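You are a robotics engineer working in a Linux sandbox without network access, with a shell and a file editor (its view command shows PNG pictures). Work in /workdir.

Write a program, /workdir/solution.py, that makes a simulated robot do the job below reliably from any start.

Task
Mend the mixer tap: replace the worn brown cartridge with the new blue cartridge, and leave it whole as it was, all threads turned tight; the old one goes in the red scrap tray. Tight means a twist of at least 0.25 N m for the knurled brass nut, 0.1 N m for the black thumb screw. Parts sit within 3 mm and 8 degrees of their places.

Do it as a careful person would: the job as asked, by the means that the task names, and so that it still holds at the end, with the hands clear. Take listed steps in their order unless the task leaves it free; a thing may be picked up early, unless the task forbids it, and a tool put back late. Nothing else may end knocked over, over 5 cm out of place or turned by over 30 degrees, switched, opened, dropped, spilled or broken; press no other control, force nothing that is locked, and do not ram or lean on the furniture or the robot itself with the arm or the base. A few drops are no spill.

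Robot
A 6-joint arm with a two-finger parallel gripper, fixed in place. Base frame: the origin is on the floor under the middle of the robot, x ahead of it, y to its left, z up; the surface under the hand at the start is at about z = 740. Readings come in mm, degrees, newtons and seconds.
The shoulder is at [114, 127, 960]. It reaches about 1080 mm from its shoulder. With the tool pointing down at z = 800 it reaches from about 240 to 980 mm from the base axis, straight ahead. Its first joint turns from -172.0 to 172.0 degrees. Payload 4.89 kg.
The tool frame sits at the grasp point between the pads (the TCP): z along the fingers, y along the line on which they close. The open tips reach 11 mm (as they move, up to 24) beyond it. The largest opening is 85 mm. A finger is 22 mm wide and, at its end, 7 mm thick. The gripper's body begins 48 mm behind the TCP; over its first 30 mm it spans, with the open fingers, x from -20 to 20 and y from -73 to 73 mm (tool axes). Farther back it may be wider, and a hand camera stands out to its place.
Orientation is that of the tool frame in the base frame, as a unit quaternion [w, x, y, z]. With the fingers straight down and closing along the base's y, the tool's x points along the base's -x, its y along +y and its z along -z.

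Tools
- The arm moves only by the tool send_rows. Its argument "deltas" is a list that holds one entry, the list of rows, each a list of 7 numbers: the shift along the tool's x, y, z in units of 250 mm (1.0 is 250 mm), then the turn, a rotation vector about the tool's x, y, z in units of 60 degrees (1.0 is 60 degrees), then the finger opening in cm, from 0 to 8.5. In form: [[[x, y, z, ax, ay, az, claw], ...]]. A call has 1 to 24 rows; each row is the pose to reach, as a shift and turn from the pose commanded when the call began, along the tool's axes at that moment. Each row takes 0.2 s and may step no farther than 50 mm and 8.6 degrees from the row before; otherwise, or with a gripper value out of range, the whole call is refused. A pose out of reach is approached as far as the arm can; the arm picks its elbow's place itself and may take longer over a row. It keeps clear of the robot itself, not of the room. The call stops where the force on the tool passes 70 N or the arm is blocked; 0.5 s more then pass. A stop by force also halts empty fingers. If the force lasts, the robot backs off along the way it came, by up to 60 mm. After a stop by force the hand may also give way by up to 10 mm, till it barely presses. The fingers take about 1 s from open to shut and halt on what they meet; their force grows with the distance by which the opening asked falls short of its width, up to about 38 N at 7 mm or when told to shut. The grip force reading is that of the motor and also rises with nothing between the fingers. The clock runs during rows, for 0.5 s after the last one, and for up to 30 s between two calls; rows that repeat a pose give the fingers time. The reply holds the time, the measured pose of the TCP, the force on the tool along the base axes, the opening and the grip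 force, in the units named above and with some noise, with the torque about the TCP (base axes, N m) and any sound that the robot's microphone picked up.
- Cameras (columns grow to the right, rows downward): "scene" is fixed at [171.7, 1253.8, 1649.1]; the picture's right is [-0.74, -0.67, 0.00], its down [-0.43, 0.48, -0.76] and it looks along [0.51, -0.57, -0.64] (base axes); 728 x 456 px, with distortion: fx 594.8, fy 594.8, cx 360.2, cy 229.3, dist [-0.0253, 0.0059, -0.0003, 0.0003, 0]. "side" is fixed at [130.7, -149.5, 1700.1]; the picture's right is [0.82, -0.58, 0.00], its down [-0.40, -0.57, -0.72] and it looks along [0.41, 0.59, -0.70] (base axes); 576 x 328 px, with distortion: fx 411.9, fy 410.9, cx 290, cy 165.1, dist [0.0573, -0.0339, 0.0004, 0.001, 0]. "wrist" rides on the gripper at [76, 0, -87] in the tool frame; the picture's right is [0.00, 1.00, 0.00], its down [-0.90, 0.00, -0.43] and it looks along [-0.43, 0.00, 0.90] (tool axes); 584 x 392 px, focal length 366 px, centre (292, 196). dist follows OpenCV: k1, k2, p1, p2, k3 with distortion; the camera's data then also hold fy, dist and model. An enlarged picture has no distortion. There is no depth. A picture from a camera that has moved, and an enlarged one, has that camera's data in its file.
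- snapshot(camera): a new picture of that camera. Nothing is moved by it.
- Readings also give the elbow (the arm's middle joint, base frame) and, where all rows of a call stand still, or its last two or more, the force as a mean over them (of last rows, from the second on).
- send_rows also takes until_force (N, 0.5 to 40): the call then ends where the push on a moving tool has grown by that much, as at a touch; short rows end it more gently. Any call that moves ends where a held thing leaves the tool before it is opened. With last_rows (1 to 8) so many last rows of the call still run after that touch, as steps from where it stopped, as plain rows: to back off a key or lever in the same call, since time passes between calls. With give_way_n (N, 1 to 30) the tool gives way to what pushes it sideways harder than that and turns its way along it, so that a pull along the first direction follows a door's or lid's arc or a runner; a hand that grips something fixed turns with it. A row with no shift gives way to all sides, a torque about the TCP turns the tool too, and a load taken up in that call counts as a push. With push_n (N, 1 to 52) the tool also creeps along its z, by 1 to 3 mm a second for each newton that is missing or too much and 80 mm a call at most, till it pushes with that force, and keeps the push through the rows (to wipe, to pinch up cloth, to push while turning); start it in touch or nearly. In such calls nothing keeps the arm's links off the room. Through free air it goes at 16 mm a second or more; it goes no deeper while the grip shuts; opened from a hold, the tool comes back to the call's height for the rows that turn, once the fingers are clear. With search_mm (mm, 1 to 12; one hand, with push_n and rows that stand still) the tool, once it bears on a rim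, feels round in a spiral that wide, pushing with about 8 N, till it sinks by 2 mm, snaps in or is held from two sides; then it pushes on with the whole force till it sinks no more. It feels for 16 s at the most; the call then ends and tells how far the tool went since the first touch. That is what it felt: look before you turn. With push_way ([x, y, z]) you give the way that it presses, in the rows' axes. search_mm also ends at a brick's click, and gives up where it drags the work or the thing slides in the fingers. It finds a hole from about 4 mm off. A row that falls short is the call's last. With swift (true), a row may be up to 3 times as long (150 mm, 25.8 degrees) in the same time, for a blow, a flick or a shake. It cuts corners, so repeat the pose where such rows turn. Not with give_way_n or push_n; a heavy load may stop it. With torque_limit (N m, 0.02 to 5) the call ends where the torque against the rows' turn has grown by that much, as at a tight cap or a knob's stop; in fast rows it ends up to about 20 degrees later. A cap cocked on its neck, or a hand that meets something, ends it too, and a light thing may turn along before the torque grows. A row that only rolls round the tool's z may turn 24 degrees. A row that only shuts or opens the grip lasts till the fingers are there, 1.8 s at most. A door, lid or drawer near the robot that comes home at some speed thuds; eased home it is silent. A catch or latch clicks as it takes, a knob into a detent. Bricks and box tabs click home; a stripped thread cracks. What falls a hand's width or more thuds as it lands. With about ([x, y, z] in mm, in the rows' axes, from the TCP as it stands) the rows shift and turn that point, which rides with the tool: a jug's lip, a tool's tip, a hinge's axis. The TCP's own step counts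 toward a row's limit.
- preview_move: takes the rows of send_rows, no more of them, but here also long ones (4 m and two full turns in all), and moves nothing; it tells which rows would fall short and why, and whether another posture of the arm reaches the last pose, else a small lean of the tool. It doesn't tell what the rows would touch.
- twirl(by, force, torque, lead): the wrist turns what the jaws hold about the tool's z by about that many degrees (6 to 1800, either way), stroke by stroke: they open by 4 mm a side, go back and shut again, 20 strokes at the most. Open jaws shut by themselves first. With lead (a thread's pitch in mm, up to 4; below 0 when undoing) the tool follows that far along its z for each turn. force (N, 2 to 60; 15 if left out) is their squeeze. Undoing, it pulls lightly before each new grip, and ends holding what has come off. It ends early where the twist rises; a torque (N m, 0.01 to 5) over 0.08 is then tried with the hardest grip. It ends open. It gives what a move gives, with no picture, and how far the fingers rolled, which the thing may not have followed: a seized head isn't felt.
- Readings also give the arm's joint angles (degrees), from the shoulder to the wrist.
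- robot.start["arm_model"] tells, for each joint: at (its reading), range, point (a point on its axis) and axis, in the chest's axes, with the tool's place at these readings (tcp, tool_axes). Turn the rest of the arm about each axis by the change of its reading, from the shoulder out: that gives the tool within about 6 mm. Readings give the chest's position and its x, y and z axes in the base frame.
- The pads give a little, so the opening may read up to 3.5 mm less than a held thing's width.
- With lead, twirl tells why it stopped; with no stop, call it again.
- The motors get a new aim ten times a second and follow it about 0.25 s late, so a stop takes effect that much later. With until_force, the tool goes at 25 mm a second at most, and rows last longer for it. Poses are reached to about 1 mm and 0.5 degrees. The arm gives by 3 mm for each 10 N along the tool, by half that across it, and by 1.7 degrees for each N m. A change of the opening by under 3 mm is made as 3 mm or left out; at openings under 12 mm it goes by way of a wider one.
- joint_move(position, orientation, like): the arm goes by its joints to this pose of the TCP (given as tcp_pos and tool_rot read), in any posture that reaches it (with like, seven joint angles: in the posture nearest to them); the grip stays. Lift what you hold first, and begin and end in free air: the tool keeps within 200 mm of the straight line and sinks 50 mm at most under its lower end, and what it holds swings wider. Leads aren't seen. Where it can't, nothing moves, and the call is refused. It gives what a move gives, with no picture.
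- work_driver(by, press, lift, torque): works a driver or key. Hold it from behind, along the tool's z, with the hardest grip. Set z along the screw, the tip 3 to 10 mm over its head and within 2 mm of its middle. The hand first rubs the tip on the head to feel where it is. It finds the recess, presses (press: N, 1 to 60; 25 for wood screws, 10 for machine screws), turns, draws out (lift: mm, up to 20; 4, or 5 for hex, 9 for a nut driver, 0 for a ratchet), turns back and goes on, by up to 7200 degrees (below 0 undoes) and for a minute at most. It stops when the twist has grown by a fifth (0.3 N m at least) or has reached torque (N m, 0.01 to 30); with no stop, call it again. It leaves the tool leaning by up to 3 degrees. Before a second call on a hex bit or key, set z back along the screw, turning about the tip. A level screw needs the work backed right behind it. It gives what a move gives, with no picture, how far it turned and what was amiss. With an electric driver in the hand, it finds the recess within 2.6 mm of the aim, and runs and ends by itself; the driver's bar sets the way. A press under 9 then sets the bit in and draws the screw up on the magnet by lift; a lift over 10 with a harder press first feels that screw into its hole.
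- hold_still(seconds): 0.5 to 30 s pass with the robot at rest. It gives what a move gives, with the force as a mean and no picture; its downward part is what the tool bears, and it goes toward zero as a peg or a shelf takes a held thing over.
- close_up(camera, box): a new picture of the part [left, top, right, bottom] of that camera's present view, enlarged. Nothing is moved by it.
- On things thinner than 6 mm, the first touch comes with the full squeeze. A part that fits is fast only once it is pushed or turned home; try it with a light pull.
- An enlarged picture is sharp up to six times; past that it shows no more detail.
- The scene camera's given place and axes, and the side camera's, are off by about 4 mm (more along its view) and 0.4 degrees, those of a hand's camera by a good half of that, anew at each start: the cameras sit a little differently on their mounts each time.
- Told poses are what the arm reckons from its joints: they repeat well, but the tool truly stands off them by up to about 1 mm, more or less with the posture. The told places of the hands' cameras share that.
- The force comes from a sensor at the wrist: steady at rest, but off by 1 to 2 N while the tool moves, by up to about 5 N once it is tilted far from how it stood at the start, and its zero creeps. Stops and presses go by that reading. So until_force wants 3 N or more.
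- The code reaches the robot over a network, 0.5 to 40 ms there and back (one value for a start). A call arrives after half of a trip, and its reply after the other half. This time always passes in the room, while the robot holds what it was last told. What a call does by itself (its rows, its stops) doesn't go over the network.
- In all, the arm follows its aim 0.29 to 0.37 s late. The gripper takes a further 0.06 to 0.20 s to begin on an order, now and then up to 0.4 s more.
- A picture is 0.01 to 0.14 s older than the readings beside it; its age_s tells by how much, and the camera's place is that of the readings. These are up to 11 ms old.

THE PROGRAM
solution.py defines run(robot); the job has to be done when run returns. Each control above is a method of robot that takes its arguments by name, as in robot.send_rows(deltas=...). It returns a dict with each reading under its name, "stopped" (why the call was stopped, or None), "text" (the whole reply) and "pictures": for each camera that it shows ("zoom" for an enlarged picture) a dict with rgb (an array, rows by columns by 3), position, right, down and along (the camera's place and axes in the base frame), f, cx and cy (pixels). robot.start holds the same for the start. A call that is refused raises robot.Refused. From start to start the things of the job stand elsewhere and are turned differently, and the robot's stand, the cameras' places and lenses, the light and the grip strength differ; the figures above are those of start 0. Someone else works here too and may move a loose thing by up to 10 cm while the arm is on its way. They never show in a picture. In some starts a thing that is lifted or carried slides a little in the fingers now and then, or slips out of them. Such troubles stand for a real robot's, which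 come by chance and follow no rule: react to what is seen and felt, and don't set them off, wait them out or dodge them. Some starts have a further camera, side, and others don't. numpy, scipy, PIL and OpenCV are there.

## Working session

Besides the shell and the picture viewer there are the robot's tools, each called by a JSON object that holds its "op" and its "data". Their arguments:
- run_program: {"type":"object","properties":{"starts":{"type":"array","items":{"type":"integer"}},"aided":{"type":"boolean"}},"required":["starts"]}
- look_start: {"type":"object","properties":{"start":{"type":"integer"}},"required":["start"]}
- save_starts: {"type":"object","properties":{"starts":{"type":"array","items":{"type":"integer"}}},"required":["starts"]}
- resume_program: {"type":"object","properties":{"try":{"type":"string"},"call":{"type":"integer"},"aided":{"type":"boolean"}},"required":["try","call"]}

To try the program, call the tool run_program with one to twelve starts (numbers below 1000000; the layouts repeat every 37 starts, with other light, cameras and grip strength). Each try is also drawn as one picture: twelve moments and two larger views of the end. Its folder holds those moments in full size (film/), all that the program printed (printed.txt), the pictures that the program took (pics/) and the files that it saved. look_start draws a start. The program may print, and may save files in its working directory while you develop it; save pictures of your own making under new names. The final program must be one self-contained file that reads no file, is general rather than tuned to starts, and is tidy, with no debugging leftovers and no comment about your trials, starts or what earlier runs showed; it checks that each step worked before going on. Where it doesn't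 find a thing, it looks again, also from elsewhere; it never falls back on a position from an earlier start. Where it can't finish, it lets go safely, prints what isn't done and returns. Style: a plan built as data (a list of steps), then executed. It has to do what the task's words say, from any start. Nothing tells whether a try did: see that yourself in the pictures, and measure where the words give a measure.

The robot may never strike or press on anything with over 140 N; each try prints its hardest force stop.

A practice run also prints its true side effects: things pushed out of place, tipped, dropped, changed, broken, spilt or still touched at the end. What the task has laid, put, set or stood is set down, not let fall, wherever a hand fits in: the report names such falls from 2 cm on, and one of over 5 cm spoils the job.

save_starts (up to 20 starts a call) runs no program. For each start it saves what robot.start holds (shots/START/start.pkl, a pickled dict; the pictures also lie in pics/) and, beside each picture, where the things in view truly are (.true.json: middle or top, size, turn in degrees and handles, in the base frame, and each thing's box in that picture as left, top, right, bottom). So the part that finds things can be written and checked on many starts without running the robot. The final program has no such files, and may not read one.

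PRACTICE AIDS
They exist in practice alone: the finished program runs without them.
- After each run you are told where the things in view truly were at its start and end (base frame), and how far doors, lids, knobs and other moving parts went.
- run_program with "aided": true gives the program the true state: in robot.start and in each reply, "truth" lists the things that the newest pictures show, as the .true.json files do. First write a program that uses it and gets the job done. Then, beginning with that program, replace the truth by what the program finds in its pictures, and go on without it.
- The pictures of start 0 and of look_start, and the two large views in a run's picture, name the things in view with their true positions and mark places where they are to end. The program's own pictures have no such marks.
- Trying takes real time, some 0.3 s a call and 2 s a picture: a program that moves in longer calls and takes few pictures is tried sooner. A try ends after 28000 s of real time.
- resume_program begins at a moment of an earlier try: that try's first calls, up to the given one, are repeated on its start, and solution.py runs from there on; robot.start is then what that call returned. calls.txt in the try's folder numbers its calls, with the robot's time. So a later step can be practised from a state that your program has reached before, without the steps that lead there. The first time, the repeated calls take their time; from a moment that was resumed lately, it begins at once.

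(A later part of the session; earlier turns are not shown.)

```bash
cd /workdir && cat src/p1.py src/p2.py
```

```text
"""Mend the mixer tap: take it apart, swap the cartridge and build it up again.

Poses are 4 x 4 matrices in the base frame; lengths are in mm, angles in degrees.
A part's own frame lies in the middle of its foot, with z up and x towards the
spout, the lug or the lever's tail.
"""
from collections import namedtuple
from dataclasses import dataclass, field
from functools import partial
from itertools import islice

import cv2
import numpy as np
from scipy.ndimage import map_coordinates
from scipy.optimize import least_squares
from scipy.spatial.transform import Rotation


class Trouble(Exception):
    """A step did not work."""
    weight = 1


class Missing(Trouble):
    """A thorough search found nothing."""
    weight = 4


# ---------------------------------------------------------------- geometry

def shift(x=0.0, y=0.0, z=0.0):
    pose = np.eye(4)
    pose[:3, 3] = x, y, z
    return pose


def turn(x=0.0, y=0.0, z=0.0):
    pose = np.eye(4)
    pose[:3, :3] = Rotation.from_rotvec([x, y, z], degrees=True).as_matrix()
    return pose


def standing(xy, z, heading=0.0):
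    return shift(xy[0], xy[1], z) @ turn(z=heading)


def pointing_down(xy, z, heading):
    """The tool's pose with the fingers down and the camera out towards heading."""
    return standing(xy, z, heading) @ turn(x=180)


def at_height(pose, z):
    return shift(z=z - pose[2, 3]) @ pose


def about(point, rotation):
    return shift(*point) @ rotation @ inverse(shift(*point))


def turned_in_place(pose, rotation):
    return about(pose[:3, 3], rotation) @ pose


def turnings(pose, angles):
    return [turned_in_place(pose, turn(z=angle)) for angle in angles]


def rolled_towards(pose, direction):
    """The pose, turned about its z so that its x points as nearly this way as it can."""
    x, y, _ = direction @ pose[:3, :3]
    return pose @ turn(z=np.degrees(np.arctan2(y, x)))


def inverse(pose):
    return np.linalg.inv(pose)


def apply(pose, points):
    return np.asarray(points, float) @ pose[:3, :3].T + pose[:3, 3]


def rotation_of(pose):
    return Rotation.from_matrix(pose[:3, :3]).as_rotvec(degrees=True)


def heading_of(pose):
    return np.degrees(np.arctan2(pose[1, 0], pose[0, 0]))


def tilt_of(pose):
    """The angle between the pose's z and straight up."""
    return np.degrees(np.arccos(np.clip(pose[2, 2], -1.0, 1.0)))


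def angle_between(pose, other):
    return norm(rotation_of(inverse(pose) @ other))


def xy_of(pose):
    return pose[:2, 3].copy()


def towards(heading):
    return np.array([np.cos(np.radians(heading)), np.sin(np.radians(heading))])


def wrap(angle, period=360.0):
    return (angle + period / 2) % period - period / 2


def norm(vector):
    return np.linalg.norm(vector, axis=-1)


# --------------------------------------------------------------------- arm

OPEN = 85.0
WRIST_LIMIT = 170.0
GIVE = 0.3  # mm that the arm yields along the tool for each newton


def finger_reach(gap):
    """How far the swinging fingertips stand beyond the TCP at this opening."""
    return np.sqrt(57.5 ** 2 - (gap / 2 - 5.7) ** 2) - 33.0


class Arm:
    """Moves the tool; aim is where the tool stands when nothing pushes on it."""

    def __init__(self, robot):
        self.robot = robot
        self.read(robot.start)
        self.aim = self.pose.copy()
        self.opening = min(OPEN, self.gap)
        self.zero = 0.0
        model = robot.start["arm_model"]
        points = np.array(model["point"]) + robot.start["chest position"]
        side = np.array(model["axis"][1])
        links = np.diff(points[[1, 3, 4]], axis=0)
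        self.shoulder = np.array([*points[0, :2], points[1, 2]])
        self.length = norm(links - np.outer(links @ side, side)).sum()
        self.sideways = (points[6] - points[0]) @ side
        self.wrist_link = abs((points[6] - points[5]) @ model["axis"][5])
        self.hand_length = abs((self.pose[:3, 3] - points[5]) @ self.pose[:3, 2])

    def read(self, reply):
        w, x, y, z = reply["tool_rot"]
        self.pose = shift(*reply["tcp_pos"])
        self.pose[:3, :3] = Rotation.from_quat([x, y, z, w]).as_matrix()
        self.force = np.array(reply.get("mean force", reply["force"]))
        self.twist = reply["wrist_torque"][2]
        self.gap = reply["finger_gap"]
        self.wrist = reply["joint angles"][-1]
        self.stopped = reply["stopped"]
        return reply

    def wrist_joints(self, pose):
        """Where the three joints of the wrist lie at this pose of the tool, from the hand back."""
        centre = pose[:3, 3] - self.hand_length * pose[:3, 2]
        x, y, _ = centre - self.shoulder
        swing = np.arctan2(y, x) - np.arcsin(min(1.0, self.sideways / np.hypot(x, y)))
        side = np.array([-np.sin(swing), np.cos(swing), 0.0])
        link = np.cross(pose[:3, 2], side)
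        return np.cumsum([centre, -self.wrist_link * link / norm(link), -self.sideways * side], 0)

    def posture(self, pose):
        """The reach to spare at this pose of the tool, and the last joint's angle there."""
        last, middle, first = self.wrist_joints(pose)
        x, y, _ = (last - middle) @ pose[:3, :3]
        return self.length - norm(first - self.shoulder), np.degrees(np.arctan2(y, -x))

    def can_reach(self, pose):
        spare, wrist = self.posture(pose)
        return spare > 2.0 and abs(wrist) <= WRIST_LIMIT

    def eased(self, pose):
        """The pose, leaning outwards by the few degrees that it may take to bring it in reach."""
        x, y = xy_of(pose) - self.shoulder[:2]
        for lean in np.arange(0, 25, 0.5) / np.hypot(x, y):
            leaning = turned_in_place(pose, turn(lean * y, -lean * x))
            if self.posture(leaning)[0] > 2.0:
                return leaning
        return pose

    def with_wrist(self, pose, angle):
        """The same pose, rolled so that the last joint stands at this angle."""
        return pose @ turn(z=angle - self.posture(pose)[1])

    def send(self, steps, **options):
        """Runs rows, each given as a shift and a turn along the tool's axes."""
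        rows = [[*map(float, np.divide(step, [250] * 3 + [60] * 3)), self.opening / 10] for step in steps]
        reply = self.read(self.robot.send_rows(deltas=[rows], **options))
        self.aim = self.aim @ shift(*steps[-1][:3]) @ turn(*steps[-1][3:])
        if "out of reach" in reply["text"] and norm(self.aim[:3, 3] - self.pose[:3, 3]) > 3:
            self.aim = self.pose.copy()
            raise Trouble("the arm doesn't reach so far")
        if self.stopped:
            if angle_between(self.aim, self.pose) > 1.0:
                self.aim = self.pose.copy()
            self.aim[:3, 3] = self.pose[:3, 3]
            if not options:
                raise Trouble(f"the arm was {self.stopped}")

    def line(self, target, step=45.0, rest=0, **options):
        """Goes straight to target, by at most step mm a row; tells whether it got there."""
        while True:
            way = inverse(self.aim) @ target
            way = np.concatenate([way[:3, 3], rotation_of(way)])
            count = int(max(1, np.ceil(norm(way[:3]) / step), np.ceil(norm(way[3:]) / 8.0)))
            steps = [way * min(1.0, k / count) for k in range(1, count + rest + 1)]
            self.send(steps[:24], **options)
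            if self.stopped or count <= 24:
                return not self.stopped

    def roll(self, angle, sink=0.0, step=24.0, **options):
        """Rolls the tool, clockwise seen from above, while it goes sink mm ahead."""
        count = int(max(1, np.ceil(abs(angle) / step)))
        self.send([np.array([0, 0, sink, 0, 0, angle]) * k / count for k in range(1, count + 1)], **options)
        return not self.stopped

    def go(self, target, opening=None, **options):
        """Goes to target the way round that keeps the last joint within its range."""
        if opening is not None:
            self.opening = float(min(OPEN, opening))
        left = self.posture(target)[1] - self.wrist
        if abs(left) > 50:
            self.roll(left - np.sign(left) * 20)
        self.line(target, **options)

    def trim(self, target, point=(0, 0, 0), within=0.5):
        """Corrects the tool's place in free air, till this point of the tool is on target."""
        for _ in range(4):
            miss = apply(target, point) - apply(self.pose, point)
            twist = angle_between(self.pose, target)
            if norm(miss[:2]) < within and abs(miss[2]) < 2 * within and twist < 0.8:
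                break
            if twist >= 0.8:
                self.aim = self.pose.copy()
                self.line(target)
            else:
                self.line(shift(*miss) @ self.aim)
        self.aim[:3, 3] = self.pose[:3, 3]

    def rise(self, height, **options):
        return self.line(shift(z=height) @ self.aim, **options)

    def feel_down(self, z, step=1.5, force=4.0):
        """Lowers the tool to the height z at most; tells whether it touched on the way."""
        return not self.line(at_height(self.aim, z), step=step, until_force=force)

    def feel_round(self, push):
        """Presses down and feels round till the held thing sinks into its place."""
        self.send([np.zeros(6)] * 3, push_n=push, search_mm=2, push_way=(-self.aim[2, :3]).tolist())
        self.aim[:3, 3] = self.pose[:3, 3]

    def draw_along(self, way, push):
        """Goes this way while pressing down on what lies under the fingertips."""
        self.line(shift(*way) @ self.aim, step=2.5, push_n=push)
        self.aim[:3, 3] = self.pose[:3, 3]

    def grip(self, opening):
        self.opening = float(min(OPEN, opening))
        self.send([np.zeros(6)])

    def rest(self):
        self.send([np.zeros(6)] * 2)

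    def tare(self):
        self.rest()
        self.zero = self.force[2]

    def load(self, push, most):
        """Goes up or down, by most mm at the most, till the tool pushes so hard; tells whether it does."""
        gone = 0.0
        for _ in range(6):
            lack = push - (self.force[2] - self.zero)
            step = np.clip(gone + 1.3 * GIVE * lack, -most, most) - gone
            if abs(lack) < max(1.5, 0.12 * abs(push)) or abs(step) < 0.1:
                break
            self.rise(-step, step=2.5, rest=2)
            gone += step
        return abs(push - (self.force[2] - self.zero)) < max(1.5, 0.4 * abs(push))


# ------------------------------------------------------------------ shapes

class Shape:
    """A thing as the camera sees it: points along its edges, and the solids that hide them."""

    def __init__(self, edges=(), frames=(), bounds=()):
        self.edges = np.reshape(edges, (-1, 2, 3))    # pairs of points, a short way apart
        self.frames = np.reshape(frames, (-1, 4, 4))  # the pose of each solid,
        self.bounds = np.reshape(bounds, (-1, 2, 4))  # and its least and greatest x, y, z and radius

    def __add__(self, other):
        return Shape(np.vstack([self.edges, other.edges]), np.vstack([self.frames, other.frames]),
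                     np.vstack([self.bounds, other.bounds]))

    def at(self, pose):
        return Shape(apply(pose, self.edges), pose @ self.frames, self.bounds)

    def bulk(self):
        return Shape((), self.frames, self.bounds)

    def local(self, points):
        """The points in the frame of each solid."""
        return (np.reshape(points, (-1, 3)) - self.frames[:, None, :3, 3]) @ self.frames[:, :3, :3]

    def holds(self, points, margin=0.0):
        """Which of these points lie in the solids, grown by margin."""
        local = self.local(points)
        local = np.dstack([local, np.hypot(local[..., 0], local[..., 1])])
        return np.all((local > self.bounds[:, :1] - margin) & (local < self.bounds[:, 1:] + margin), -1).any(0)

    def hides(self, points, eye):
        """Which of these points the solids hide from this place."""
        start, far = self.local(points), norm(eye - points)
        way = (self.local(eye) - start) / far[:, None] + 1e-9
        low, high = self.bounds[:, :1] + 0.1, self.bounds[:, 1:] - 0.1
        (x, y, _), (dx, dy, _) = np.moveaxis(start, -1, 0), np.moveaxis(way, -1, 0)
        nearest = -(x * dx + y * dy) / (dx * dx + dy * dy)
        bore, outer = (np.sqrt(np.maximum(0, nearest ** 2 + (radius ** 2 - x * x - y * y) / (dx * dx + dy * dy)))
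                       for radius in (np.maximum(low[..., 3], 0), high[..., 3]))
        walls = (low[..., :3] - start) / way, (high[..., :3] - start) / way
        enter = np.maximum(np.minimum(*walls).max(-1), np.maximum(nearest - outer, 0.6))
        leave = np.minimum(np.maximum(*walls).min(-1), np.minimum(nearest + outer, far - 30))
        hollow = np.minimum(leave, nearest + bore) - np.maximum(enter, nearest - bore)
        return np.any(leave - enter - np.maximum(hollow, 0) > 0.4, 0)

    def flanks(self, eye):
        """The lines by which the tall round solids stand out, seen from this place."""
        lines = Shape()
        for pose, (x, y, _), (z0, z1), radius in zip(self.frames, self.local(eye)[:, 0], self.bounds[..., 2],
                                                     self.bounds[:, 1, 3]):
            if z1 - z0 > 8 and np.hypot(x, y) > 2 * radius:
                for aside in np.arccos(radius / np.hypot(x, y)) * np.array([-1, 1]):
                    foot = radius * towards(np.degrees(np.arctan2(y, x) + aside))
                    lines += path((*foot, z0), (*foot, z1), spacing=1.5).at(pose)
        return lines

    def seen_from(self, eye, others):
        """The edges that nothing hides from this place."""
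        edges = (self + self.flanks(eye)).edges
        return edges[~(self + others).hides(edges[:, 0], eye)]


def path(*corners, spacing=2.0):
    """Straight edges from corner to corner."""
    lines = []
    for start, end in zip(np.array(corners[:-1], float), np.array(corners[1:], float)):
        points = np.linspace(start, end, int(np.ceil(norm(end - start) / spacing)) + 2)[1:-1]
        lines.append(np.stack([points, points + 0.2 * (end - start) / norm(end - start)], 1))
    return Shape(np.vstack(lines))


def frame(x0, x1, half, z, spacing=2.0):
    return path((x0, half, z), (x1, half, z), (x1, -half, z), (x0, -half, z), (x0, half, z), spacing=spacing)


def ring(radius, z, gap=0.0):
    """A round edge about the z axis, broken by gap degrees on either side of x."""
    angles = np.linspace(gap, 360 - gap, int(16 + 3 * radius), endpoint=False)[:, None] + [0, 0.5]
    return Shape(np.stack([*(radius * towards(angles)), np.full_like(angles, z)], -1))


def drum(radius, z0, z1, bore=-9.0):
    return Shape((), np.eye(4), [(-radius, -radius, z0, bore), (radius, radius, z1, radius)])


def block(x0, x1, half, z0, z1):
    return Shape((), np.eye(4), [(x0, -half, z0, -1e4), (x1, half, z1, 1e4)])


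def fingers(gap):
    """The room that the fingers take, in the tool's frame."""
    tip = finger_reach(gap)
    pad = block(-11.5, 11.5, 4.5, tip - 40, tip + 0.5).at(shift(y=gap / 2 + 4))
    link = block(-14, 14, 8, tip - 45, tip - 16).at(shift(y=gap / 2 + 10))
    knuckle = block(-20, 20, 16, -60, tip - 34).at(shift(y=gap / 2 + 16))
    finger = pad + link + knuckle
    return finger + finger.at(turn(z=180))


def hand_points(gap):
    """Points over the gripper and its camera, in the tool's frame."""
    tip = finger_reach(gap)
    levels = [(11, gap / 2 + 7, tip), (11, gap / 2 + 9, tip - 9), (14, gap / 2 + 18, tip - 18),
              (20, gap / 2 + 31, tip - 36), (20, gap / 2 + 31, -48), (40, max(45, gap / 2 + 31), -78)]
    slices = [grid((0, 0), (x, y), 7.0, z) for x, y, z in levels] + [grid((76, 0), 22, 8.0, -76)]
    points = np.concatenate([points.reshape(-1, 3) for points in slices])
    return points[(abs(points[:, 1]) > gap / 2 - 1) | (points[:, 2] < -40)]


# ---------------------------------------------------------------- pictures

class View:
    """A picture with the pose of its camera; others is the hand in it."""

    def __init__(self, picture, others=Shape()):
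        self.data = picture
        self.others = others
        self.told = shift(*picture["position"])
        self.told[:3, :3] = Rotation.from_matrix(
            np.transpose([picture["right"], picture["down"], picture["along"]])).as_matrix()
        self.camera = self.told
        self.rgb = cv2.GaussianBlur(np.asarray(picture["rgb"], np.float32), (0, 0), 0.8)
        self.size = np.array(self.rgb.shape[1::-1])

    def project(self, points, camera=None):
        """The columns and rows at which these points are seen."""
        local = apply(inverse(self.camera if camera is None else camera), points)
        depth = np.maximum(local[..., 2], 1.0)
        x, y = local[..., 0] / depth, local[..., 1] / depth
        if "dist" in self.data:
            k1, k2, p1, p2, k3 = self.data["dist"]
            r2 = np.minimum(x * x + y * y, 2.0)
            grow = 1 + r2 * (k1 + r2 * (k2 + r2 * k3))
            x, y = (x * grow + 2 * p1 * x * y + p2 * (r2 + 2 * x * x),
                    y * grow + 2 * p2 * x * y + p1 * (r2 + 2 * y * y))
        f = self.data["f"]
        return np.stack([self.data["cx"] + f * x, self.data["cy"] + self.data.get("fy", f) * y], -1) - 0.5

    def scale(self, points):
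        """Pixels to the mm at these points."""
        return self.data["f"] / np.maximum((points - self.camera[:3, 3]) @ self.camera[:3, 2], 1.0)

    def shows(self, pixels, margin=2.0):
        return np.all((pixels > margin) & (pixels < self.size - 1 - margin), -1)

    def colours(self, points):
        """The colours at a grid of points; black where the picture doesn't show them."""
        pixels = self.project(points)
        return sample(self.rgb, pixels) * self.shows(pixels)[..., None]

    def outline(self, shape, pose):
        """The shape's edges in sight: their points in its own frame, their pixels and normals."""
        edges = shape.at(pose).seen_from(self.camera[:3, 3], self.others)
        pixels = self.project(edges)
        along = pixels[:, 1] - pixels[:, 0]
        normals = along[:, ::-1] * [1, -1] / (norm(along)[:, None] + 1e-9)
        return apply(inverse(pose), edges[:, 0]), pixels[:, 0], normals

    def grain(self, blur):
        """The clearness and doubled angle of the edge at each pixel, as a cosine and a sine."""
        roots = cv2.GaussianBlur(np.sqrt(self.rgb + 4), (0, 0), 0.4 * blur)
        dy, dx = (slope * max(blur, 2.0) for slope in np.gradient(roots, axis=(0, 1)))
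        xx, yy, xy = (cv2.GaussianBlur(product.sum(-1), (0, 0), 0.5 * blur) for product in (dx * dx, dy * dy, dx * dy))
        return np.stack([xx - yy, 2 * xy], -1) / (xx + yy + 0.1)[..., None]

    def edges_near(self, pixels, normals, window):
        """How far along each normal the best edge lies, within window pixels; and which have one."""
        steps = np.linspace(-1, 1, 25) * (window[:, None] + 1.5)
        pitch = steps[:, 1] - steps[:, 0]
        points = pixels[:, None] + steps[..., None] * normals[:, None]
        aside = normals[:, None, ::-1] * [1, -1]
        slope = sum(sample(self.rgb, points + 0.7 * normals[:, None] + k * aside)
                    - sample(self.rgb, points - 0.7 * normals[:, None] + k * aside) for k in (-2, 0, 2))
        left, middle, right = (norm(slope)[:, k:k + 23] / 3 for k in range(3))
        peaks = (middle >= left) & (middle > right) & (middle > 3.0)
        worth = peaks * np.sqrt(middle) * np.exp(-(steps[:, 1:-1] / window[:, None]) ** 2)
        best = np.arange(len(pixels)), worth.argmax(1)
        fine = 0.5 * (left - right)[best] / np.minimum((left - 2 * middle + right)[best], -1e-6)
        return steps[:, 1:-1][best] + np.clip(fine, -1, 1) * pitch, peaks.any(1)


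def sample(image, pixels):
    return cv2.remap(image, pixels.astype(np.float32), None, cv2.INTER_LINEAR)


def grid(centre, half, cell, z=0.0):
    """Points in a level rectangle; the first index runs along x."""
    xs, ys = (np.linspace(c - h, c + h, round(2 * h / cell) + 1) for c, h in zip(centre, np.broadcast_to(half, 2)))
    x, y = np.meshgrid(xs, ys, indexing="ij")
    return np.stack([x, y, np.full_like(x, z)], -1)


def tint(colours):
    """Green and blue against red, on a log scale: the same in light and shade."""
    logs = np.log(colours + 4.0)
    return logs[..., 1:] - logs[..., :1]


def specks(mask):
    """The small patches of a mask."""
    solid = cv2.morphologyEx(mask.astype(np.uint8), cv2.MORPH_OPEN, np.ones((3, 3)))
    _, labels, stats, _ = cv2.connectedComponentsWithStats(solid)
    return stats[labels, cv2.CC_STAT_AREA] < 80


def nudge(values):
    return shift(*values[:3]) @ turn(*values[3:])


def scan(shape, poses, views, offsets, cell, count=1):
    """Slides the shape from each pose by the offsets; gives the places that the pictures bear out best."""
    offsets = offsets.reshape(-1, 1, 3)
    scores = np.zeros((len(poses), len(offsets)))
    for view in views:
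        grain = view.grain(max(1.0, cell * view.scale(poses[0][:3, 3])))
        for pose, score in zip(poses, scores):
            points, _, normals = view.outline(shape, pose)
            skip = 1 + len(points) * scores.size * len(views) // 20000000
            (x, y), points = normals[::skip].T, apply(pose, points[::skip])
            for first in range(0, len(offsets) if len(points) else 0, 4000):
                seen = sample(grain, view.project(points + offsets[first:first + 4000]))
                agreement = seen[..., 0] * (x * x - y * y) + seen[..., 1] * (2 * x * y)
                score[first:first + 4000] += skip * (agreement - 0.3).sum(1)
    found, best = [], scores.max(0)
    while len(found) < count and np.isfinite(best).any():
        place = best.argmax()
        found.append(shift(*offsets[place, 0]) @ poses[scores[:, place].argmax()])
        best[norm(offsets[:, 0] - offsets[place]) < 4 * cell] = -np.inf
    return found


def fit(shape, pose, views, freedom, mount=(0,) * 6, windows=(1.5, 0.8, 0.5)):
    """Lays the shape's edges on those in the pictures.

    freedom and mount tell how far the pose and the camera may be off, as three shifts and three turns.
    Gives the pose, the camera's correction and the share of the edges that were found in their places.
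    """
    spread = np.array([*freedom, *mount], float)
    free = spread > 0

    def unpack(values):
        every = np.zeros(12)
        every[free] = values * spread[free]
        return pose @ nudge(every[:6]), nudge(every[6:])

    def misses(values):
        placed, error = unpack(values)
        return np.concatenate([((view.project(apply(placed, points), camera @ error) - pixels) * normals).sum(1)
                               for view, camera, points, pixels, normals in matches])

    def costs(values):
        return np.concatenate([np.arcsinh(misses(values)), 2 * values])

    cameras = [view.camera for view in views]
    values = np.zeros(free.sum())
    for window in windows:
        placed, error = unpack(values)
        matches, expected = [], 0
        for view, camera in zip(views, cameras):
            view.camera = camera @ error
            points, pixels, normals = view.outline(shape, placed)
            points, pixels, normals = (each[view.shows(pixels, 6)] for each in (points, pixels, normals))
            if len(points):
                scale = view.scale(apply(placed, points))
                offsets, found = view.edges_near(pixels, normals, np.maximum(window * scale, 1.5))
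                pixels, weights = pixels + offsets[:, None] * normals, normals / np.hypot(0.4, 0.12 * scale)[:, None]
                matches.append((view, camera, points[found], pixels[found], weights[found]))
                expected += len(points)
            view.camera = camera
        if expected < 20:
            return pose, np.eye(4), 0.0
        values = least_squares(costs, values, max_nfev=12).x
    return *unpack(values), (np.abs(misses(values)) < 2).sum() / expected


def find_board(views):
    """The pose of the green work board, with x away from the robot, or None."""
    cell = 5.0
    points = grid((600, 0), (600, 1100), cell, BOARD_Z)
    green = np.zeros(points.shape[:2], np.float32)
    for view in views:
        colours = view.colours(points)
        hue = tint(colours) - np.median(tint(view.rgb), (0, 1))
        seen = colours.sum(-1) > 30
        green += seen * np.where((hue[..., 0] > 0.17) & (hue[..., 1] < hue[..., 0] + 0.1), 1.0, -0.2)
    best, board = 0.25, None
    for heading in np.arange(-90, 90, 3.0):
        inside = np.abs(apply(turn(z=-heading), grid((0, 0), 340, cell))[..., :2]) < BOARD_HALF
        mask = inside.all(-1).astype(np.float32)
        cover = cv2.filter2D(green, -1, mask / mask.sum(), borderType=cv2.BORDER_CONSTANT)
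        if cover.max() > best:
            best = cover.max()
            board = standing(points.reshape(-1, 3)[cover.argmax()], BOARD_Z, heading)
    return board
```

```bash
cd /workdir && cat src/p3.py; sed -n 1,200p src/p4.py
```

```text
# ------------------------------------------------------------------- parts

TABLE_Z = 740.0
BOARD_Z = 749.0
BOARD_HALF = np.array([130.0, 305.0])
TRAVEL_Z = 930.0
HUB = (0.0, 0.0, 7.0)         # the middle of the lever's hub
TAIL_END = (87.5, 0.0, 23.0)  # and the end of its tail
ANY_SIDE = tuple(range(0, 360, 30))
ANY_TURN = tuple(range(0, 360, 10))

# A tint against the board's green, its tolerance, and the most brightness against the picture's.
Paint = namedtuple("Paint", "tint tolerance brightest", defaults=[np.inf])
GREEN = Paint((0.0, 0.0), 0.09)
TAN = Paint((-0.285, -0.35), 0.09)
GREY = Paint((-0.18, -0.08), 0.12)
BLACK = Paint((-0.19, -0.09), 0.14, 0.9)
RED = Paint((-1.35, -1.3), 0.45)
BLUE = Paint((0.25, 0.9), 0.55)
BROWN = Paint((-0.42, -0.75), 0.25)
BRASS = Paint((-0.45, -1.5), 0.55)

# What a hold is good for: fitting the part, or else only standing it up, turning it over or moving it.
STRAIGHT, LEANING, STANDS_IT, TURNS_IT, MOVES_IT = range(5)


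@dataclass
class Hold:
    """A way to grip a part."""
    pose: np.ndarray  # of the tool, in the part's frame
    width: float
    rank: int
    cost: float
    swing: int        # how far the part has to turn between the pads to come upright


def hold_at(centre, width, rank, cost=0.0, back=0.0, swing=0):
    """The hold that comes down the z of centre, with the fingertips 7 mm past it, less back."""
    pose = centre @ shift(z=finger_reach(width) - 7 + back) @ turn(x=180)
    return Hold(pose, width, rank, cost + back + 70 * rank * (rank > LEANING), swing)


def working_holds(width, tips, *choices):
    """Holds from above, with the fingertips at this height; they lean where the reach is short.

    Each choice lists headings of the tool; the better ones come first.
    """
    return [hold_at(shift(z=tips + 7) @ turn(z=side) @ turn(y=lean), width, LEANING if lean else STRAIGHT,
                    cost=1.6 * abs(lean) + 1.5 * order, back=12 * abs(towards(lean)[1]))
            for lean in (0, 8, -8, 16, -16, 24, -24, 32, -32)
            for order, sides in enumerate(choices) for side in sides]


def slanted_holds(centre, width, sides):
    """Holds at any slant about the line on which the jaws close."""
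    return [hold_at(centre @ turn(z=side) @ turn(y=slant), width,
                    STANDS_IT + (abs(slant) > 45) + (abs(slant) > 135), back=back)
            for side in sides for slant in range(-180, 180, 15) for back in (0, 4, 8)[:2 + (slant % 90 == 45)]]


@dataclass(eq=False)
class Part:
    """A thing of the job."""
    name: str
    shape: Shape
    height: float
    paint: Paint
    turns: tuple = (0,)      # headings in which it looks different
    keyed: bool = False      # whether only a small lug tells its heading
    deck: Shape = None       # the part of it on which others can come to rest
    plain: Shape = None      # its shape once it has fallen, seen from any side
    is_round: bool = False   # whether that shape is the same whatever its roll
    slants: list = None      # groups of poses in which it may lodge
    holds: list = field(default_factory=list)
    rests: list = field(default_factory=lambda: [shift()])  # its poses on a level surface, the best first
    base: object = None      # the part on which it sits
    seat: float = 0.0        # height of its foot on that part
    entry: float = 0.0       # how far over its seat it begins to engage
    pitch: float = 0.0       # of its thread
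    thread: float = 0.0      # how far over its seat the thread ends
    torque: float = 0.0      # N m to which it is tightened
    snap: float = 0.0        # N that snap it on or off
    holder: object = None    # the part or the hand that carries it
    pose: np.ndarray = None  # in the holder's frame, else in the base frame; None while it is lost
    fallen: bool = False     # whether it is out of its upright pose
    last: np.ndarray = None  # where it was lost


def make_round(part, plain, radius, middle, can_invert=True):
    """Adds the ways in which a round part comes to rest after a fall, and the holds on it there."""
    sides, half = range(0, 360, 15), part.height / 2
    part.plain, part.is_round = plain, True
    part.slants = [[turn(y=-tilt - step) for step in (7.5, 22.5, 37.5)] for tilt in range(0, 180, 45)]
    part.rests += [shift(x=half, z=radius) @ turn(y=-90), shift(z=part.height) @ turn(y=180)][:1 + can_invert]
    part.holds += slanted_holds(shift(z=middle), 2 * radius, sides)
    part.holds += [hold_at(shift(z=half) @ turn(z=side) @ turn(y=90) @ turn(z=end), part.height, TURNS_IT, 20, back)
                   for side in sides for end in (90, -90) for back in (0, 4)]


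def make_parts():
    """The tap with its parts fitted, the new cartridge and the scrap tray."""
    plate = block(-53, 76, 64.5, 0, 12.5) + frame(-53.4, 76.3, 64.8, 12.8, spacing=4)
    spout = block(20, 112, 13, -16, 1) + path((30, 13, 0), (111, 13, 0), (111, -13, 0), (30, -13, 0), spacing=5)
    shape = (plate + spout.at(shift(z=66) @ turn(y=-4.8))
             + ring(27.1, 17.9) + drum(26.5, 12, 17) + ring(24, 78) + drum(23.9, 17, 78)
             + ring(16.5, 90, 14) + ring(13.9, 90, 17) + drum(16.4, 78, 90, 14))
    tap = Part("tap", shape, 146, GREY, ANY_TURN, deck=block(-53, 76, 64.5, 0, 14.5))

    barrel = (ring(12.5, 1.3, 14) + ring(12.5, 32, 14) + drum(12.5, 0, 32)
              + ring(9.1, 32) + ring(9.1, 41) + drum(9.1, 32, 41))
    lug = (block(12, 15.4, 2.7, 8, 30.6)
           + path((12.4, 2.7, 30.6), (15.4, 2.7, 30.6), (15.4, -2.7, 30.6), (12.4, -2.7, 30.6), spacing=0.7)
           + path((15.4, 2.7, 30.6), (15.4, 2.7, 8), (15.4, -2.7, 8), (15.4, -2.7, 30.6), spacing=1.5))
    stem = (block(-4, 4, 4, 42, 57.6) + ring(1.85, 58)
            + frame(-4, 4, 4, 42.5, spacing=1.3) + frame(-4, 4, 4, 57.6, spacing=1))
    old, new = (Part(name, barrel + lug + stem, 58, paint, ANY_TURN, keyed=True,
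                     holds=working_holds(8, 44, [90, 270], [0], [180]), base=tap, seat=72, entry=18)
                for name, paint in (("worn cartridge", BROWN), ("new cartridge", BLUE)))
    plain = (ring(11.5, 0) + ring(12.6, 2.3) + ring(12.6, 5) + ring(12.5, 32) + drum(12.5, 1, 32)
             + ring(9.1, 32) + ring(8.8, 42) + drum(9.1, 32, 41.5) + drum(4.6, 42, 57.6) + ring(4.4, 58))
    for part in (old, new):
        make_round(part, plain, 12.5, 18, can_invert=False)

    shape = (ring(21, 0.5) + ring(17, 0) + ring(21, 25.3) + drum(20.9, 0, 25.3, 17)
             + ring(19.9, 27) + ring(9.7, 27) + drum(19.8, 24, 27, 9.7))
    nut = Part("nut", shape, 27, BRASS, holds=working_holds(41.5, 7.5, ANY_SIDE),
               base=tap, seat=80, entry=10, pitch=1.5, thread=4.5, torque=0.37)
    make_round(nut, shape, 21, 11)

    shape = (ring(24, 0.5) + ring(22, 0) + drum(24, 0, 30, 22)
             + ring(22.6, 33.2) + ring(10.5, 36) + drum(22.5, 30, 33.2, 10.5))
    cover = Part("cover", shape, 36, GREY, holds=working_holds(48, 11.5, np.arange(22.5, 360, 45)),
                 base=tap, seat=78, entry=28, snap=22)
    make_round(cover, shape, 24, 14)

    slope = shift(z=12.6) @ turn(y=-11)
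    tail = path((17, 9.7, 0), (88, 9.7, 0), (88, -9.7, 0), (17, -9.7, 0), spacing=3)
    shape = (ring(15.8, 16.3, 40) + drum(15.8, 0, 16.3) + ring(12.9, 19.1, 40) + drum(12.9, 16, 19)
             + (tail + block(10, 88, 9.7, -6, 0)).at(slope))
    underside = (ring(15.8, 0) + frame(-4.3, 4.3, 4.3, 0)
                 + (tail + block(10, 88, 9.7, 0, 5)).at(shift(x=1.5, z=2.7) @ turn(y=-13.5)))
    rests = [shift(z=4.4) @ turn(y=16), *(shift(z=15.8) @ turn(y=4) @ turn(x=roll) for roll in (90, -90)),
             shift(z=20.2) @ turn(y=185.5)]
    slants = [[turn(y=dip) for dip in dips] for dips in ((60, 50, 40), (30, 15, 0))]
    slants += [[turn(y=5) @ turn(x=roll + step) for step in (-20, 0, 20)] for roll in (45, -45, 135, -135)]
    lever = Part("lever", shape, 31, GREY, ANY_TURN, plain=shape + underside, slants=slants,
                 holds=working_holds(32, 2.5, [0], [180]), rests=rests, base=tap, seat=115, entry=15)
    uses = {**dict.fromkeys(range(-60, 31, 15), STANDS_IT), **dict.fromkeys(range(135, 211, 15), MOVES_IT)}
    lever.holds += [hold_at(centre @ turn(y=slant) @ turn(z=side), width, rank, cost, back)
                    for centre, width, cost in ((shift(z=9), 32, 0), (slope @ shift(40, 0, -4), 19.6, 10))
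                    for slant, rank in uses.items() for side in (0, 180) for back in (0, 4)]
    lever.holds += [hold_at(shift(*HUB) @ turn(y=-135) @ turn(z=side), 32, TURNS_IT, back=3, swing=70)
                    for side in (0, 180)]

    head = ring(8, 22) + drum(8.8, 10, 20.3) + drum(7.9, 20, 22)
    screw = Part("thumb screw", head, 22, BLACK, holds=working_holds(18, 12.5, ANY_SIDE), rests=[],
                 base=lever, seat=9, entry=9, pitch=0.8, thread=3.0, torque=0.19)
    make_round(screw, head + ring(8.8, 10) + ring(2, 0) + drum(2, 0, 10), 9, 14)
    screw.rests.append(shift(x=9, z=1.6) @ turn(y=-53))

    wall = block(47, 50, 50, 0, 20.2) + path((50.3, -38, 20.3), (50.3, 38, 20.3), spacing=4)
    shape = sum((wall.at(turn(z=angle)) for angle in (0, 90, 180, 270)), Shape())
    tray = Part("scrap tray", shape, 22, RED, tuple(range(0, 90, 6)), deck=block(-47, 47, 47, 0, 4))

    for part in (old, nut, cover, lever, screw):
        part.holder, part.pose = part.base, shift(z=part.seat)
    return dict(tap=tap, old=old, nut=nut, cover=cover, lever=lever, screw=screw, new=new, tray=tray)


# ----------------------------------------------------------- what is where

HAND = "hand"
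LIKELY = 0.5    # the share of a thing's edges that must be found where it is expected,
CERTAIN = 0.66  # and where it is only looked for


class Bench:
    """Keeps track of where the things are, by looking with the hand's camera."""

    def __init__(self, robot):
        self.robot = robot
        self.arm = Arm(robot)
        self.parts = make_parts()
        self.tap, self.tray = self.parts["tap"], self.parts["tray"]
        self.lens = View(robot.start["pictures"]["wrist"])
        self.mount = inverse(self.arm.pose) @ self.lens.told
        self.error = np.eye(4)  # how the camera truly sits against its told place
        self.board = None
        self.green = None

    # -- the record

    def place_of(self, part):
        if part.holder is None:
            return part.pose
        return (self.arm.pose if part.holder is HAND else self.place_of(part.holder)) @ part.pose

    def seat_of(self, part):
        return self.place_of(part.base) @ shift(z=part.seat)

    @staticmethod
    def note(part, holder, pose, fallen=False):
        part.holder, part.pose, part.fallen = holder, pose, fallen

    def attach(self, part, holder, place):
        """Notes that the part is now carried by holder, at this place in the base frame."""
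        part.holder, part.pose = holder, np.eye(4)
        part.pose = inverse(self.place_of(part)) @ place

    def forget(self, part):
        if part.pose is not None:
            part.last = xy_of(self.place_of(part))
        self.note(part, None, None)

    def root(self, part):
        """The loose or held thing that carries the part, or else the part itself."""
        return self.root(part.holder) if isinstance(part.holder, Part) else part

    def riders(self, holder):
        return [part for part in self.parts.values() if part.holder is holder and part.pose is not None]

    def held(self):
        return next(iter(self.riders(HAND)), None)

    def loose(self):
        return self.riders(None)

    @staticmethod
    def is_fitted(part):
        return part.holder is part.base and not part.fallen

    @staticmethod
    def body_of(part):
        return part.plain if part.fallen else part.shape

    @staticmethod
    def turns_of(part):
        return ANY_TURN if part.fallen else part.turns

    def shape_of(self, part, without=None):
        """The part with all that it carries, in its own frame."""
        carried = [rider for rider in self.riders(part) if rider is not without]
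        return sum((self.shape_of(rider, without).at(rider.pose) for rider in carried), self.body_of(part))

    def surroundings(self, part=None):
        """All that stands on the bench but this part."""
        return sum((self.shape_of(each, part).at(each.pose) for each in self.loose() if each is not part), Shape())

    def in_the_way(self, part, tool):
        """What may hide the part from the camera, with the tool at this pose."""
        hand, held = fingers(self.arm.gap), self.held()
        if held not in (None, part):
            hand += self.shape_of(held).at(held.pose)
        return (hand.at(tool) + self.surroundings(part)).bulk()

    def floor_at(self, xy, part=None):
        """The height on which a part rests at this place."""
        for thing in self.loose():
            if thing.deck and part not in (self.tap, self.tray):
                if thing.deck.holds(apply(inverse(thing.pose), [*xy, thing.pose[2, 3] + 1])):
                    return thing.pose[2, 3] + thing.deck.bounds[0, 1, 2]
        on_board = np.all(np.abs(apply(inverse(self.board), [*xy, 0])[:2]) < BOARD_HALF)
        return BOARD_Z if on_board else TABLE_Z

    # -- taking pictures

    def travel_z(self):
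        """The height at which the hand passes over everything; more if a tail may hang down from it."""
        held = self.held()
        return TRAVEL_Z + 65 * (held is not None and held.fallen and not held.is_round)

    def aloft(self, pose):
        return self.arm.eased(at_height(pose, max(pose[2, 3], self.travel_z())))

    def travel(self, target):
        """Goes over everything to the place above target, at travelling height."""
        arm = self.arm
        if arm.aim[2, 3] < self.travel_z() - 2:
            arm.line(self.aloft(arm.aim), step=25)
        arm.go(self.aloft(target), rest=1)

    def wide_view(self):
        view = View(self.robot.snapshot(camera="wrist")["pictures"]["wrist"], self.in_the_way(None, self.arm.pose))
        view.camera = view.told @ self.error
        return view

    def focus(self, part):
        """The edges by which the part is measured, in the base frame."""
        edges = self.shape_of(part).edges
        return Shape(edges[norm(edges[:, 0, :2]) < (80 if part is self.tray else 30)]).at(self.place_of(part))

    def close_view(self, part, margin=40):
        pixels = self.lens.project(self.focus(part).edges[:, 0], self.arm.pose @ self.mount @ self.error)
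        size = self.lens.size
        half = size / 2 * np.clip(np.max((np.ptp(pixels, axis=0) + margin) / size), 0.2, 1.0)
        middle = np.clip((pixels.min(0) + pixels.max(0)) / 2, half, size - half)
        reply = self.robot.close_up(camera="wrist", box=[int(side) for side in (*(middle - half), *(middle + half))])
        view = View(reply["pictures"]["zoom"], self.in_the_way(part, self.arm.pose))
        view.camera = view.told @ self.error
        return view

    def viewpoints(self, part, wrist, target=None):
        """Poses of the tool from which most of the part, or of a target's edges, is in sight."""
        target = target or self.focus(part) + self.shape_of(part).at(self.place_of(part)).bulk()
        middle = pointing_down(target.edges[:, 0].mean(0), TRAVEL_Z, 0)
        offsets = ((45, 0), (30, 55), (30, -55), (80, 0)) if self.held() else ((0, 0), (-50, 0), (-100, 0))
        for swing in (0, 60, -60, 120, -120, 180):
            for x, y in offsets:
                tool = self.arm.with_wrist(middle, np.clip(wrap(wrist + swing), -160, 160)) @ shift(-x, -y)
                tool = self.aloft(tool)
                camera = tool @ self.mount
                seen = target.seen_from(camera[:3, 3], self.in_the_way(part, tool))
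                count = self.lens.shows(self.lens.project(seen[:, 0], camera), 10).sum()
                if self.arm.can_reach(tool) and count >= 0.75 * len(target.seen_from(camera[:3, 3], Shape())):
                    yield tool
                    break

    def overlook(self, x=0.0, y=0.0, swing=0.0):
        """Takes a picture of the board from high up, aimed at this point of it."""
        middle, heading = apply(self.board, [x, y, 0])[:2], heading_of(self.board) + 180
        for back in range(110, 900, 10):
            pose = pointing_down(middle + back * towards(heading), 1100, heading + swing)
            if self.arm.can_reach(pose):
                self.travel(pose)
                break
        return self.wide_view()

    # -- reading them

    def matches(self, view, points, paint):
        """Where a grid of points shows this paint."""
        colours = cv2.GaussianBlur(view.colours(points), (0, 0), 0.7)
        light = colours.mean(-1)
        return ((norm(tint(colours) - self.green - paint.tint) < paint.tolerance)
                & (light > 7) & (light < paint.brightest * view.rgb.mean()))

    @staticmethod
    def in_sight(shape, pose, views, least):
        """Whether the pictures show at least this share of the shape's near side."""
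        shown = sum(view.shows(view.outline(shape, pose)[1], 6).sum() for view in views)
        return shown > least * sum(len(shape.at(pose).seen_from(view.camera[:3, 3], Shape())) for view in views)

    def has_paint(self, part, pose, view):
        points, pixels, _ = view.outline(self.body_of(part) + self.shape_of(part).bulk(), pose)
        inside = apply(pose, points[view.shows(pixels)] * 0.85)
        return len(inside) > 0 and self.matches(view, inside[None], part.paint).mean() > 0.15

    def settle(self, part, pose, view, radius):
        """Fits a part that rests near this pose; gives the better pose and how well it fits."""
        shape, cell = self.shape_of(part), max(0.6, 1.5 / view.scale(pose[:3, 3]))
        turns = (0, -4, 4, -8, 8) if len(self.turns_of(part)) > 1 else (0,)
        pose, = scan(shape, turnings(pose, turns), [view], grid((0, 0), radius, cell), cell)
        if part.keyed and not part.fallen and cell < 0.7:
            pose, = scan(shape, turnings(pose, range(0, 360, 5)), [view], grid((0, 0), 0.9, 0.3), 0.3)
        level, freedom = shift(*pose[:3, 3]), (3, 3, 0, 0, 0, 5 * (len(turns) > 1))
        better, _, share = fit(shape.at(inverse(level) @ pose), level, [view], freedom, windows=(2 * cell, cell, 0.5))
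        pose = better @ inverse(level) @ pose
        return pose, share * self.has_paint(part, pose, view)

    def spot(self, part, rest, view, centre, half):
        """Searches a picture for a part that rests like this, within half of centre; gives the fits, the best first."""
        view.others = self.in_the_way(part, self.arm.pose)
        points = grid(centre, half, 3.0, BOARD_Z + min(27, apply(rest, [0, 0, part.height / 2])[2]))
        painted = self.matches(view, points, part.paint)
        if part.paint is BLACK:
            painted[painted] = ~view.others.hides(points[painted], view.camera[:3, 3])
            likely = specks(painted)
```

```bash
cd /workdir && sed -n 200,420p src/p4.py
```

```text
            likely = specks(painted)
        else:
            likely = cv2.blur(painted.astype(np.float32), (11, 11)) > 0.15
        for other in self.loose():
            if other not in (part, self.tray):
                likely &= norm(points[..., :2] - xy_of(other.pose)) > (30 if other is self.tap else 26)
        if not likely.any():
            return [(None, 0.0)]
        middle = points[likely].mean(0)
        heading = heading_of(self.board) + 180 if part.pose is None else heading_of(part.pose)
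        poses = [standing(middle, BOARD_Z, heading + angle) @ rest for angle in self.turns_of(part)]
        guesses = scan(self.shape_of(part), poses, [view], points[likely] - middle, 3.0, count=4)
        guesses = [at_height(guess, self.floor_at(xy_of(guess), part) + rest[2, 3]) for guess in guesses]
        return sorted((self.settle(part, guess, view, 9) for guess in guesses), key=lambda found: -found[1])

    def identify(self, part, view, centre, half):
        """Searches a picture for an upright part and notes its place; tells whether it is there."""
        pose, share = self.spot(part, part.rests[0], view, centre, half)[0]
        self.note(part, None, pose if share > LIKELY else None)
        return share > LIKELY

    def guesses(self, part, shape, views, middle):
        """Rough poses of a fallen part's centre about this point, resting or at a slant."""
        for rest in part.rests:
            rest = rest @ shift(z=part.height / 2)
            level = at_height(rest, self.floor_at(middle[:2]) + rest[2, 3])
            level[:2, 3] = middle[:2]
            offsets = grid((0, 0), 24 if part.is_round else 50, 2.0)
            yield from scan(shape, turnings(level, ANY_TURN), views, offsets, 2.0)
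        cube = np.stack([grid((0, 0), 21, 3.0, z) for z in range(-15, 16, 3)])
        for slants in part.slants:
            poses = [shift(*middle) @ turn(z=heading) @ slant for slant in slants for heading in
                     np.linspace(0, 360, 1 + int(24 * abs(slant[0, 2])) if part.is_round else 36, endpoint=False)]
            rough, = scan(shape, poses, views, cube, 3.0)
            near = [rough @ turn(*angles) for angles in grid((0, 0), 7, 7.0).reshape(-1, 3)]
            yield from scan(shape, near, views, cube / 2, 1.5, count=2)

    def is_resting(self, part, pose):
        """Whether a part at this pose lies as it would on the level surface below it."""
        floor = self.floor_at(apply(pose, [0, 0, part.height / 2])[:2])
        return any(abs(floor + rest[2, 3] - pose[2, 3]) < 3 and abs(tilt_of(rest) - tilt_of(pose)) < 7
                   and (part.is_round or norm(rest[2, :3] - pose[2, :3]) < 0.12) for rest in part.rests)

    def triangulate(self, part, views, middle):
        """The pose of a fallen part about this point, if the pictures bear one out; else None."""
        centre, others = shift(z=part.height / 2), self.surroundings(part)
        shape, best, found = part.plain.at(inverse(centre)), 0.0, None
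        freedom = (4, 4, 4, 10, 10, 0 if part.is_round else 10)
        for guess in self.guesses(part, shape, views, middle):
            pose, _, share = fit(shape, guess, views, freedom, windows=(3, 2, 1.5, 1, 0.7))
            pose, points = pose @ inverse(centre), apply(pose, shape.edges[:, 0])
            margin = share - (LIKELY + 0.06 if self.is_resting(part, pose) else CERTAIN)
            has_room = points[:, 2].min() > TABLE_Z - 3 and others.holds(points, -2).mean() < 0.05
            if (margin > best and has_room and self.in_sight(part.plain, pose, views, 0.4)
                    and any(self.has_paint(part, pose, view) for view in views)):
                best, found = margin, pose
        return found

    def review(self):
        """Follows the loose things near the hand, in case one was moved; gives the picture."""
        view = self.wide_view()
        for part in self.loose():
            view.others = self.in_the_way(part, self.arm.pose)
            is_near = norm(xy_of(part.pose) - xy_of(self.arm.pose)) < 170
            if is_near and not part.fallen and self.in_sight(self.shape_of(part), part.pose, [view], 0.75):
                pose, share = self.settle(part, part.pose, view, 9)
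                if share <= LIKELY:
                    pose, share = self.spot(part, part.rests[0], view, xy_of(part.pose), 130)[0]
                if share > LIKELY and norm(xy_of(pose) - xy_of(part.pose)) > 4:
                    part.pose = pose
        return view

    def measure(self, part):
        """Measures a loose part from where the hand is; tells whether it is about where it was."""
        pose, share = self.settle(part, part.pose, self.close_view(part), 6)
        if share > LIKELY:
            part.pose = pose
        return share > LIKELY

    def inspect(self, part):
        """Measures how a part sits in the fingers; tells whether it was made out."""
        view, place = self.close_view(part), self.place_of(part)
        pivot = self.arm.pose @ shift(z=finger_reach(self.arm.gap) - 7)
        shape = (self.body_of(part) + self.shape_of(part).bulk()).at(inverse(pivot) @ place)
        freedom, best = (4, 1, 4, 1.5, 6, 4 * (len(self.turns_of(part)) > 1)), 0.0
        for lean in (0, 0, -6, 6, -12, 12, -20, 20):
            slides = [grid((0, 0), (9, 0.5), 0.5, z) for z in range(-9, 10, 3)] if best else grid((0, 0), 1.5, 0.5)
            offsets = apply(pivot, slides) - pivot[:3, 3]
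            guess, = scan(shape, [pivot @ turn(y=lean)], [view], offsets, 0.5)
            pose, _, share = fit(shape, guess, [view], freedom, windows=(2, 1.5, 1, 0.7, 0.5))
            share -= 0.02 * max(0.0, norm(pose[:3, 3] - pivot[:3, 3]) - 2)
            if share > best:
                best, found = share, pose
            if best > 0.8:
                break
        if best > LIKELY:
            self.attach(part, HAND, found @ inverse(pivot) @ place)
        return best > LIKELY

    # -- going to look

    def gauge(self, part, wrist):
        """Looks for a part on its base, and measures how it sits there; tells whether it was made out."""
        self.note(part, part.base, shift(z=part.seat))
        self.travel(next(self.viewpoints(self.root(part), wrist), self.arm.aim))
        self.review()
        self.measure(self.root(part))
        view, shape = self.close_view(part, 70), part.shape + self.shape_of(part).bulk()
        seat, turns = self.seat_of(part), range(-30, 31, 6) if len(part.turns) > 1 else (0,)
        heights = np.outer(np.arange(-2, part.entry + 2, 0.5), seat[:3, 2])
        guess, = scan(shape, turnings(seat, turns), [view], heights, 0.7)
        pose, _, share = fit(shape, guess, [view], (0.7, 0.7, 3, 2, 3, 4 * (len(turns) > 1)),
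                             windows=(2, 1.5, 1, 0.7, 0.5))
        if share > CERTAIN:
            self.attach(part, part.base, pose)
        return share > CERTAIN

    def survey(self, part, middle, holder=None):
        """Looks from three sides for a part that fell about here; notes how it rests and tells whether it's there."""
        self.note(part, None, None, fallen=True)
        self.arm.grip(OPEN)
        tools, views = list(islice(self.viewpoints(None, 0, ring(20, 20).at(shift(*middle))), 3)), []
        if len(tools) < 2:
            return False
        for tool in tools:
            self.travel(tool)
            views.append(self.wide_view())
        pose = self.triangulate(part, views, middle)
        if pose is None:
            return False
        if tilt_of(pose) < 45 and self.is_resting(part, pose):
            self.note(part, None, standing(xy_of(pose), self.floor_at(xy_of(pose)), heading_of(pose)) @ part.rests[0])
        else:
            self.attach(part, holder, rolled_towards(pose, [0, 0, 1]) if part.is_round else pose)
        return True

    def seek_on_base(self, part):
        """Looks for a part on its base, where it may also have lodged askew."""
        base = part.base
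        if base is None or base.pose is None or base.fallen or self.root(base).holder is HAND:
            return False
        middle = apply(self.seat_of(part), [0, 0, part.height / 2 + 12])
        return self.gauge(part, 0) or self.gauge(part, 120) or self.survey(part, middle, base)

    def leads(self, part, view):
        """Poses at which a picture of the bench may show the part, the likeliest first."""
        found, leads = [], []
        for rest in part.rests:
            self.note(part, None, None, fallen=tilt_of(rest) > 45)
            found += self.spot(part, rest, view, xy_of(self.board), (330, 480))
        for pose, share in sorted(found, key=lambda each: -each[1]):
            if share > LIKELY / 2 and all(norm(xy_of(pose) - xy_of(lead)) > 30 for lead in leads):
                leads.append(pose)
        return leads

    def seek_on_bench(self, part, *place):
        """Looks over the bench for a part, from above this point of the board, and then from close by."""
        self.note(part, None, None)
        leads = self.leads(part, self.overlook(*place))
        if part.holds:
            return any(self.survey(part, apply(lead, [0, 0, part.height / 2])) for lead in leads[:2])
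        for lead in leads[:1]:
            self.note(part, None, lead)
            self.travel(next(self.viewpoints(part, 0), self.arm.aim))
            return self.identify(part, self.close_view(part, 110), xy_of(lead), 36)
        return False

    def seek(self, part):
        """Finds a part that has gone astray, on its base or on the bench, however it has come to rest."""
        self.forget(part)
        last = xy_of(self.board) if part.last is None else part.last
        x, y, _ = apply(inverse(self.board), [*last, 0])
        places = (x, y, 0), (x, y + 80, 70), (x, y - 80, -70), (-100, 200, 0), (-100, -200, 0)
        looks = [partial(self.seek_on_bench, part, *place) for place in places]
        near_base = part.base and part.base.pose is not None and norm(last - xy_of(self.seat_of(part))) < 60
        looks.insert(0 if near_base else 1, partial(self.seek_on_base, part))
        if not any(look() for look in looks):
            self.note(part, None, None)
            raise Missing(f"the {part.name} is nowhere to be seen")

    def locate(self, part, wrist=0.0):
        """Measures where a part is, from close by; follows it if it was moved."""
        for _ in range(4):
            if part.pose is None:
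                self.seek(part)
            thing = self.root(part)
            if thing.pose is None:
                self.seek(thing)
            before = xy_of(thing.pose)
            for tool in islice(self.viewpoints(thing, wrist), 2):
                self.travel(tool)
                self.review()
                if norm(xy_of(thing.pose) - before) > 25:
                    break
                if self.measure(thing):
                    return
            else:
                self.seek(thing)
        raise Trouble(f"the {part.name} can't be made out")

    def calibrate(self):
        """Finds how the camera sits on the hand, from pictures of the tap taken all round."""
        tap, views, places = self.tap, [], []
        shape = self.shape_of(tap)
        for wrist in (-120, 0, 120):
            self.travel(next(self.viewpoints(tap, wrist), self.arm.aim))
            views += [self.wide_view(), self.close_view(tap)]
            views[-2].others = views[-1].others
            places += scan(shape, [tap.pose], views[-1:], grid((0, 0), 18, 0.8), 0.8)
        places = np.array(places)[:, :3, 3]
        middle = places.mean(0)
        drift = np.mean([(middle - place) @ view.camera[:3, :3] for place, view in zip(places, views[1::2])], 0)
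        for view in views:
            view.camera = view.camera @ shift(*drift)
        pose, error, share = fit(shape, standing(middle, BOARD_Z, heading_of(tap.pose)), views, (3, 3, 0, 0, 0, 3),
                                 (4, 4, 6, 0.5, 0.5, 0.5), windows=(3, 2, 1.5, 1, 0.7, 0.5, 0.5))
        if share < LIKELY + 0.1:
            raise Trouble("the pictures of the tap don't agree")
        tap.pose, self.error = pose, self.error @ shift(*drift) @ error
```

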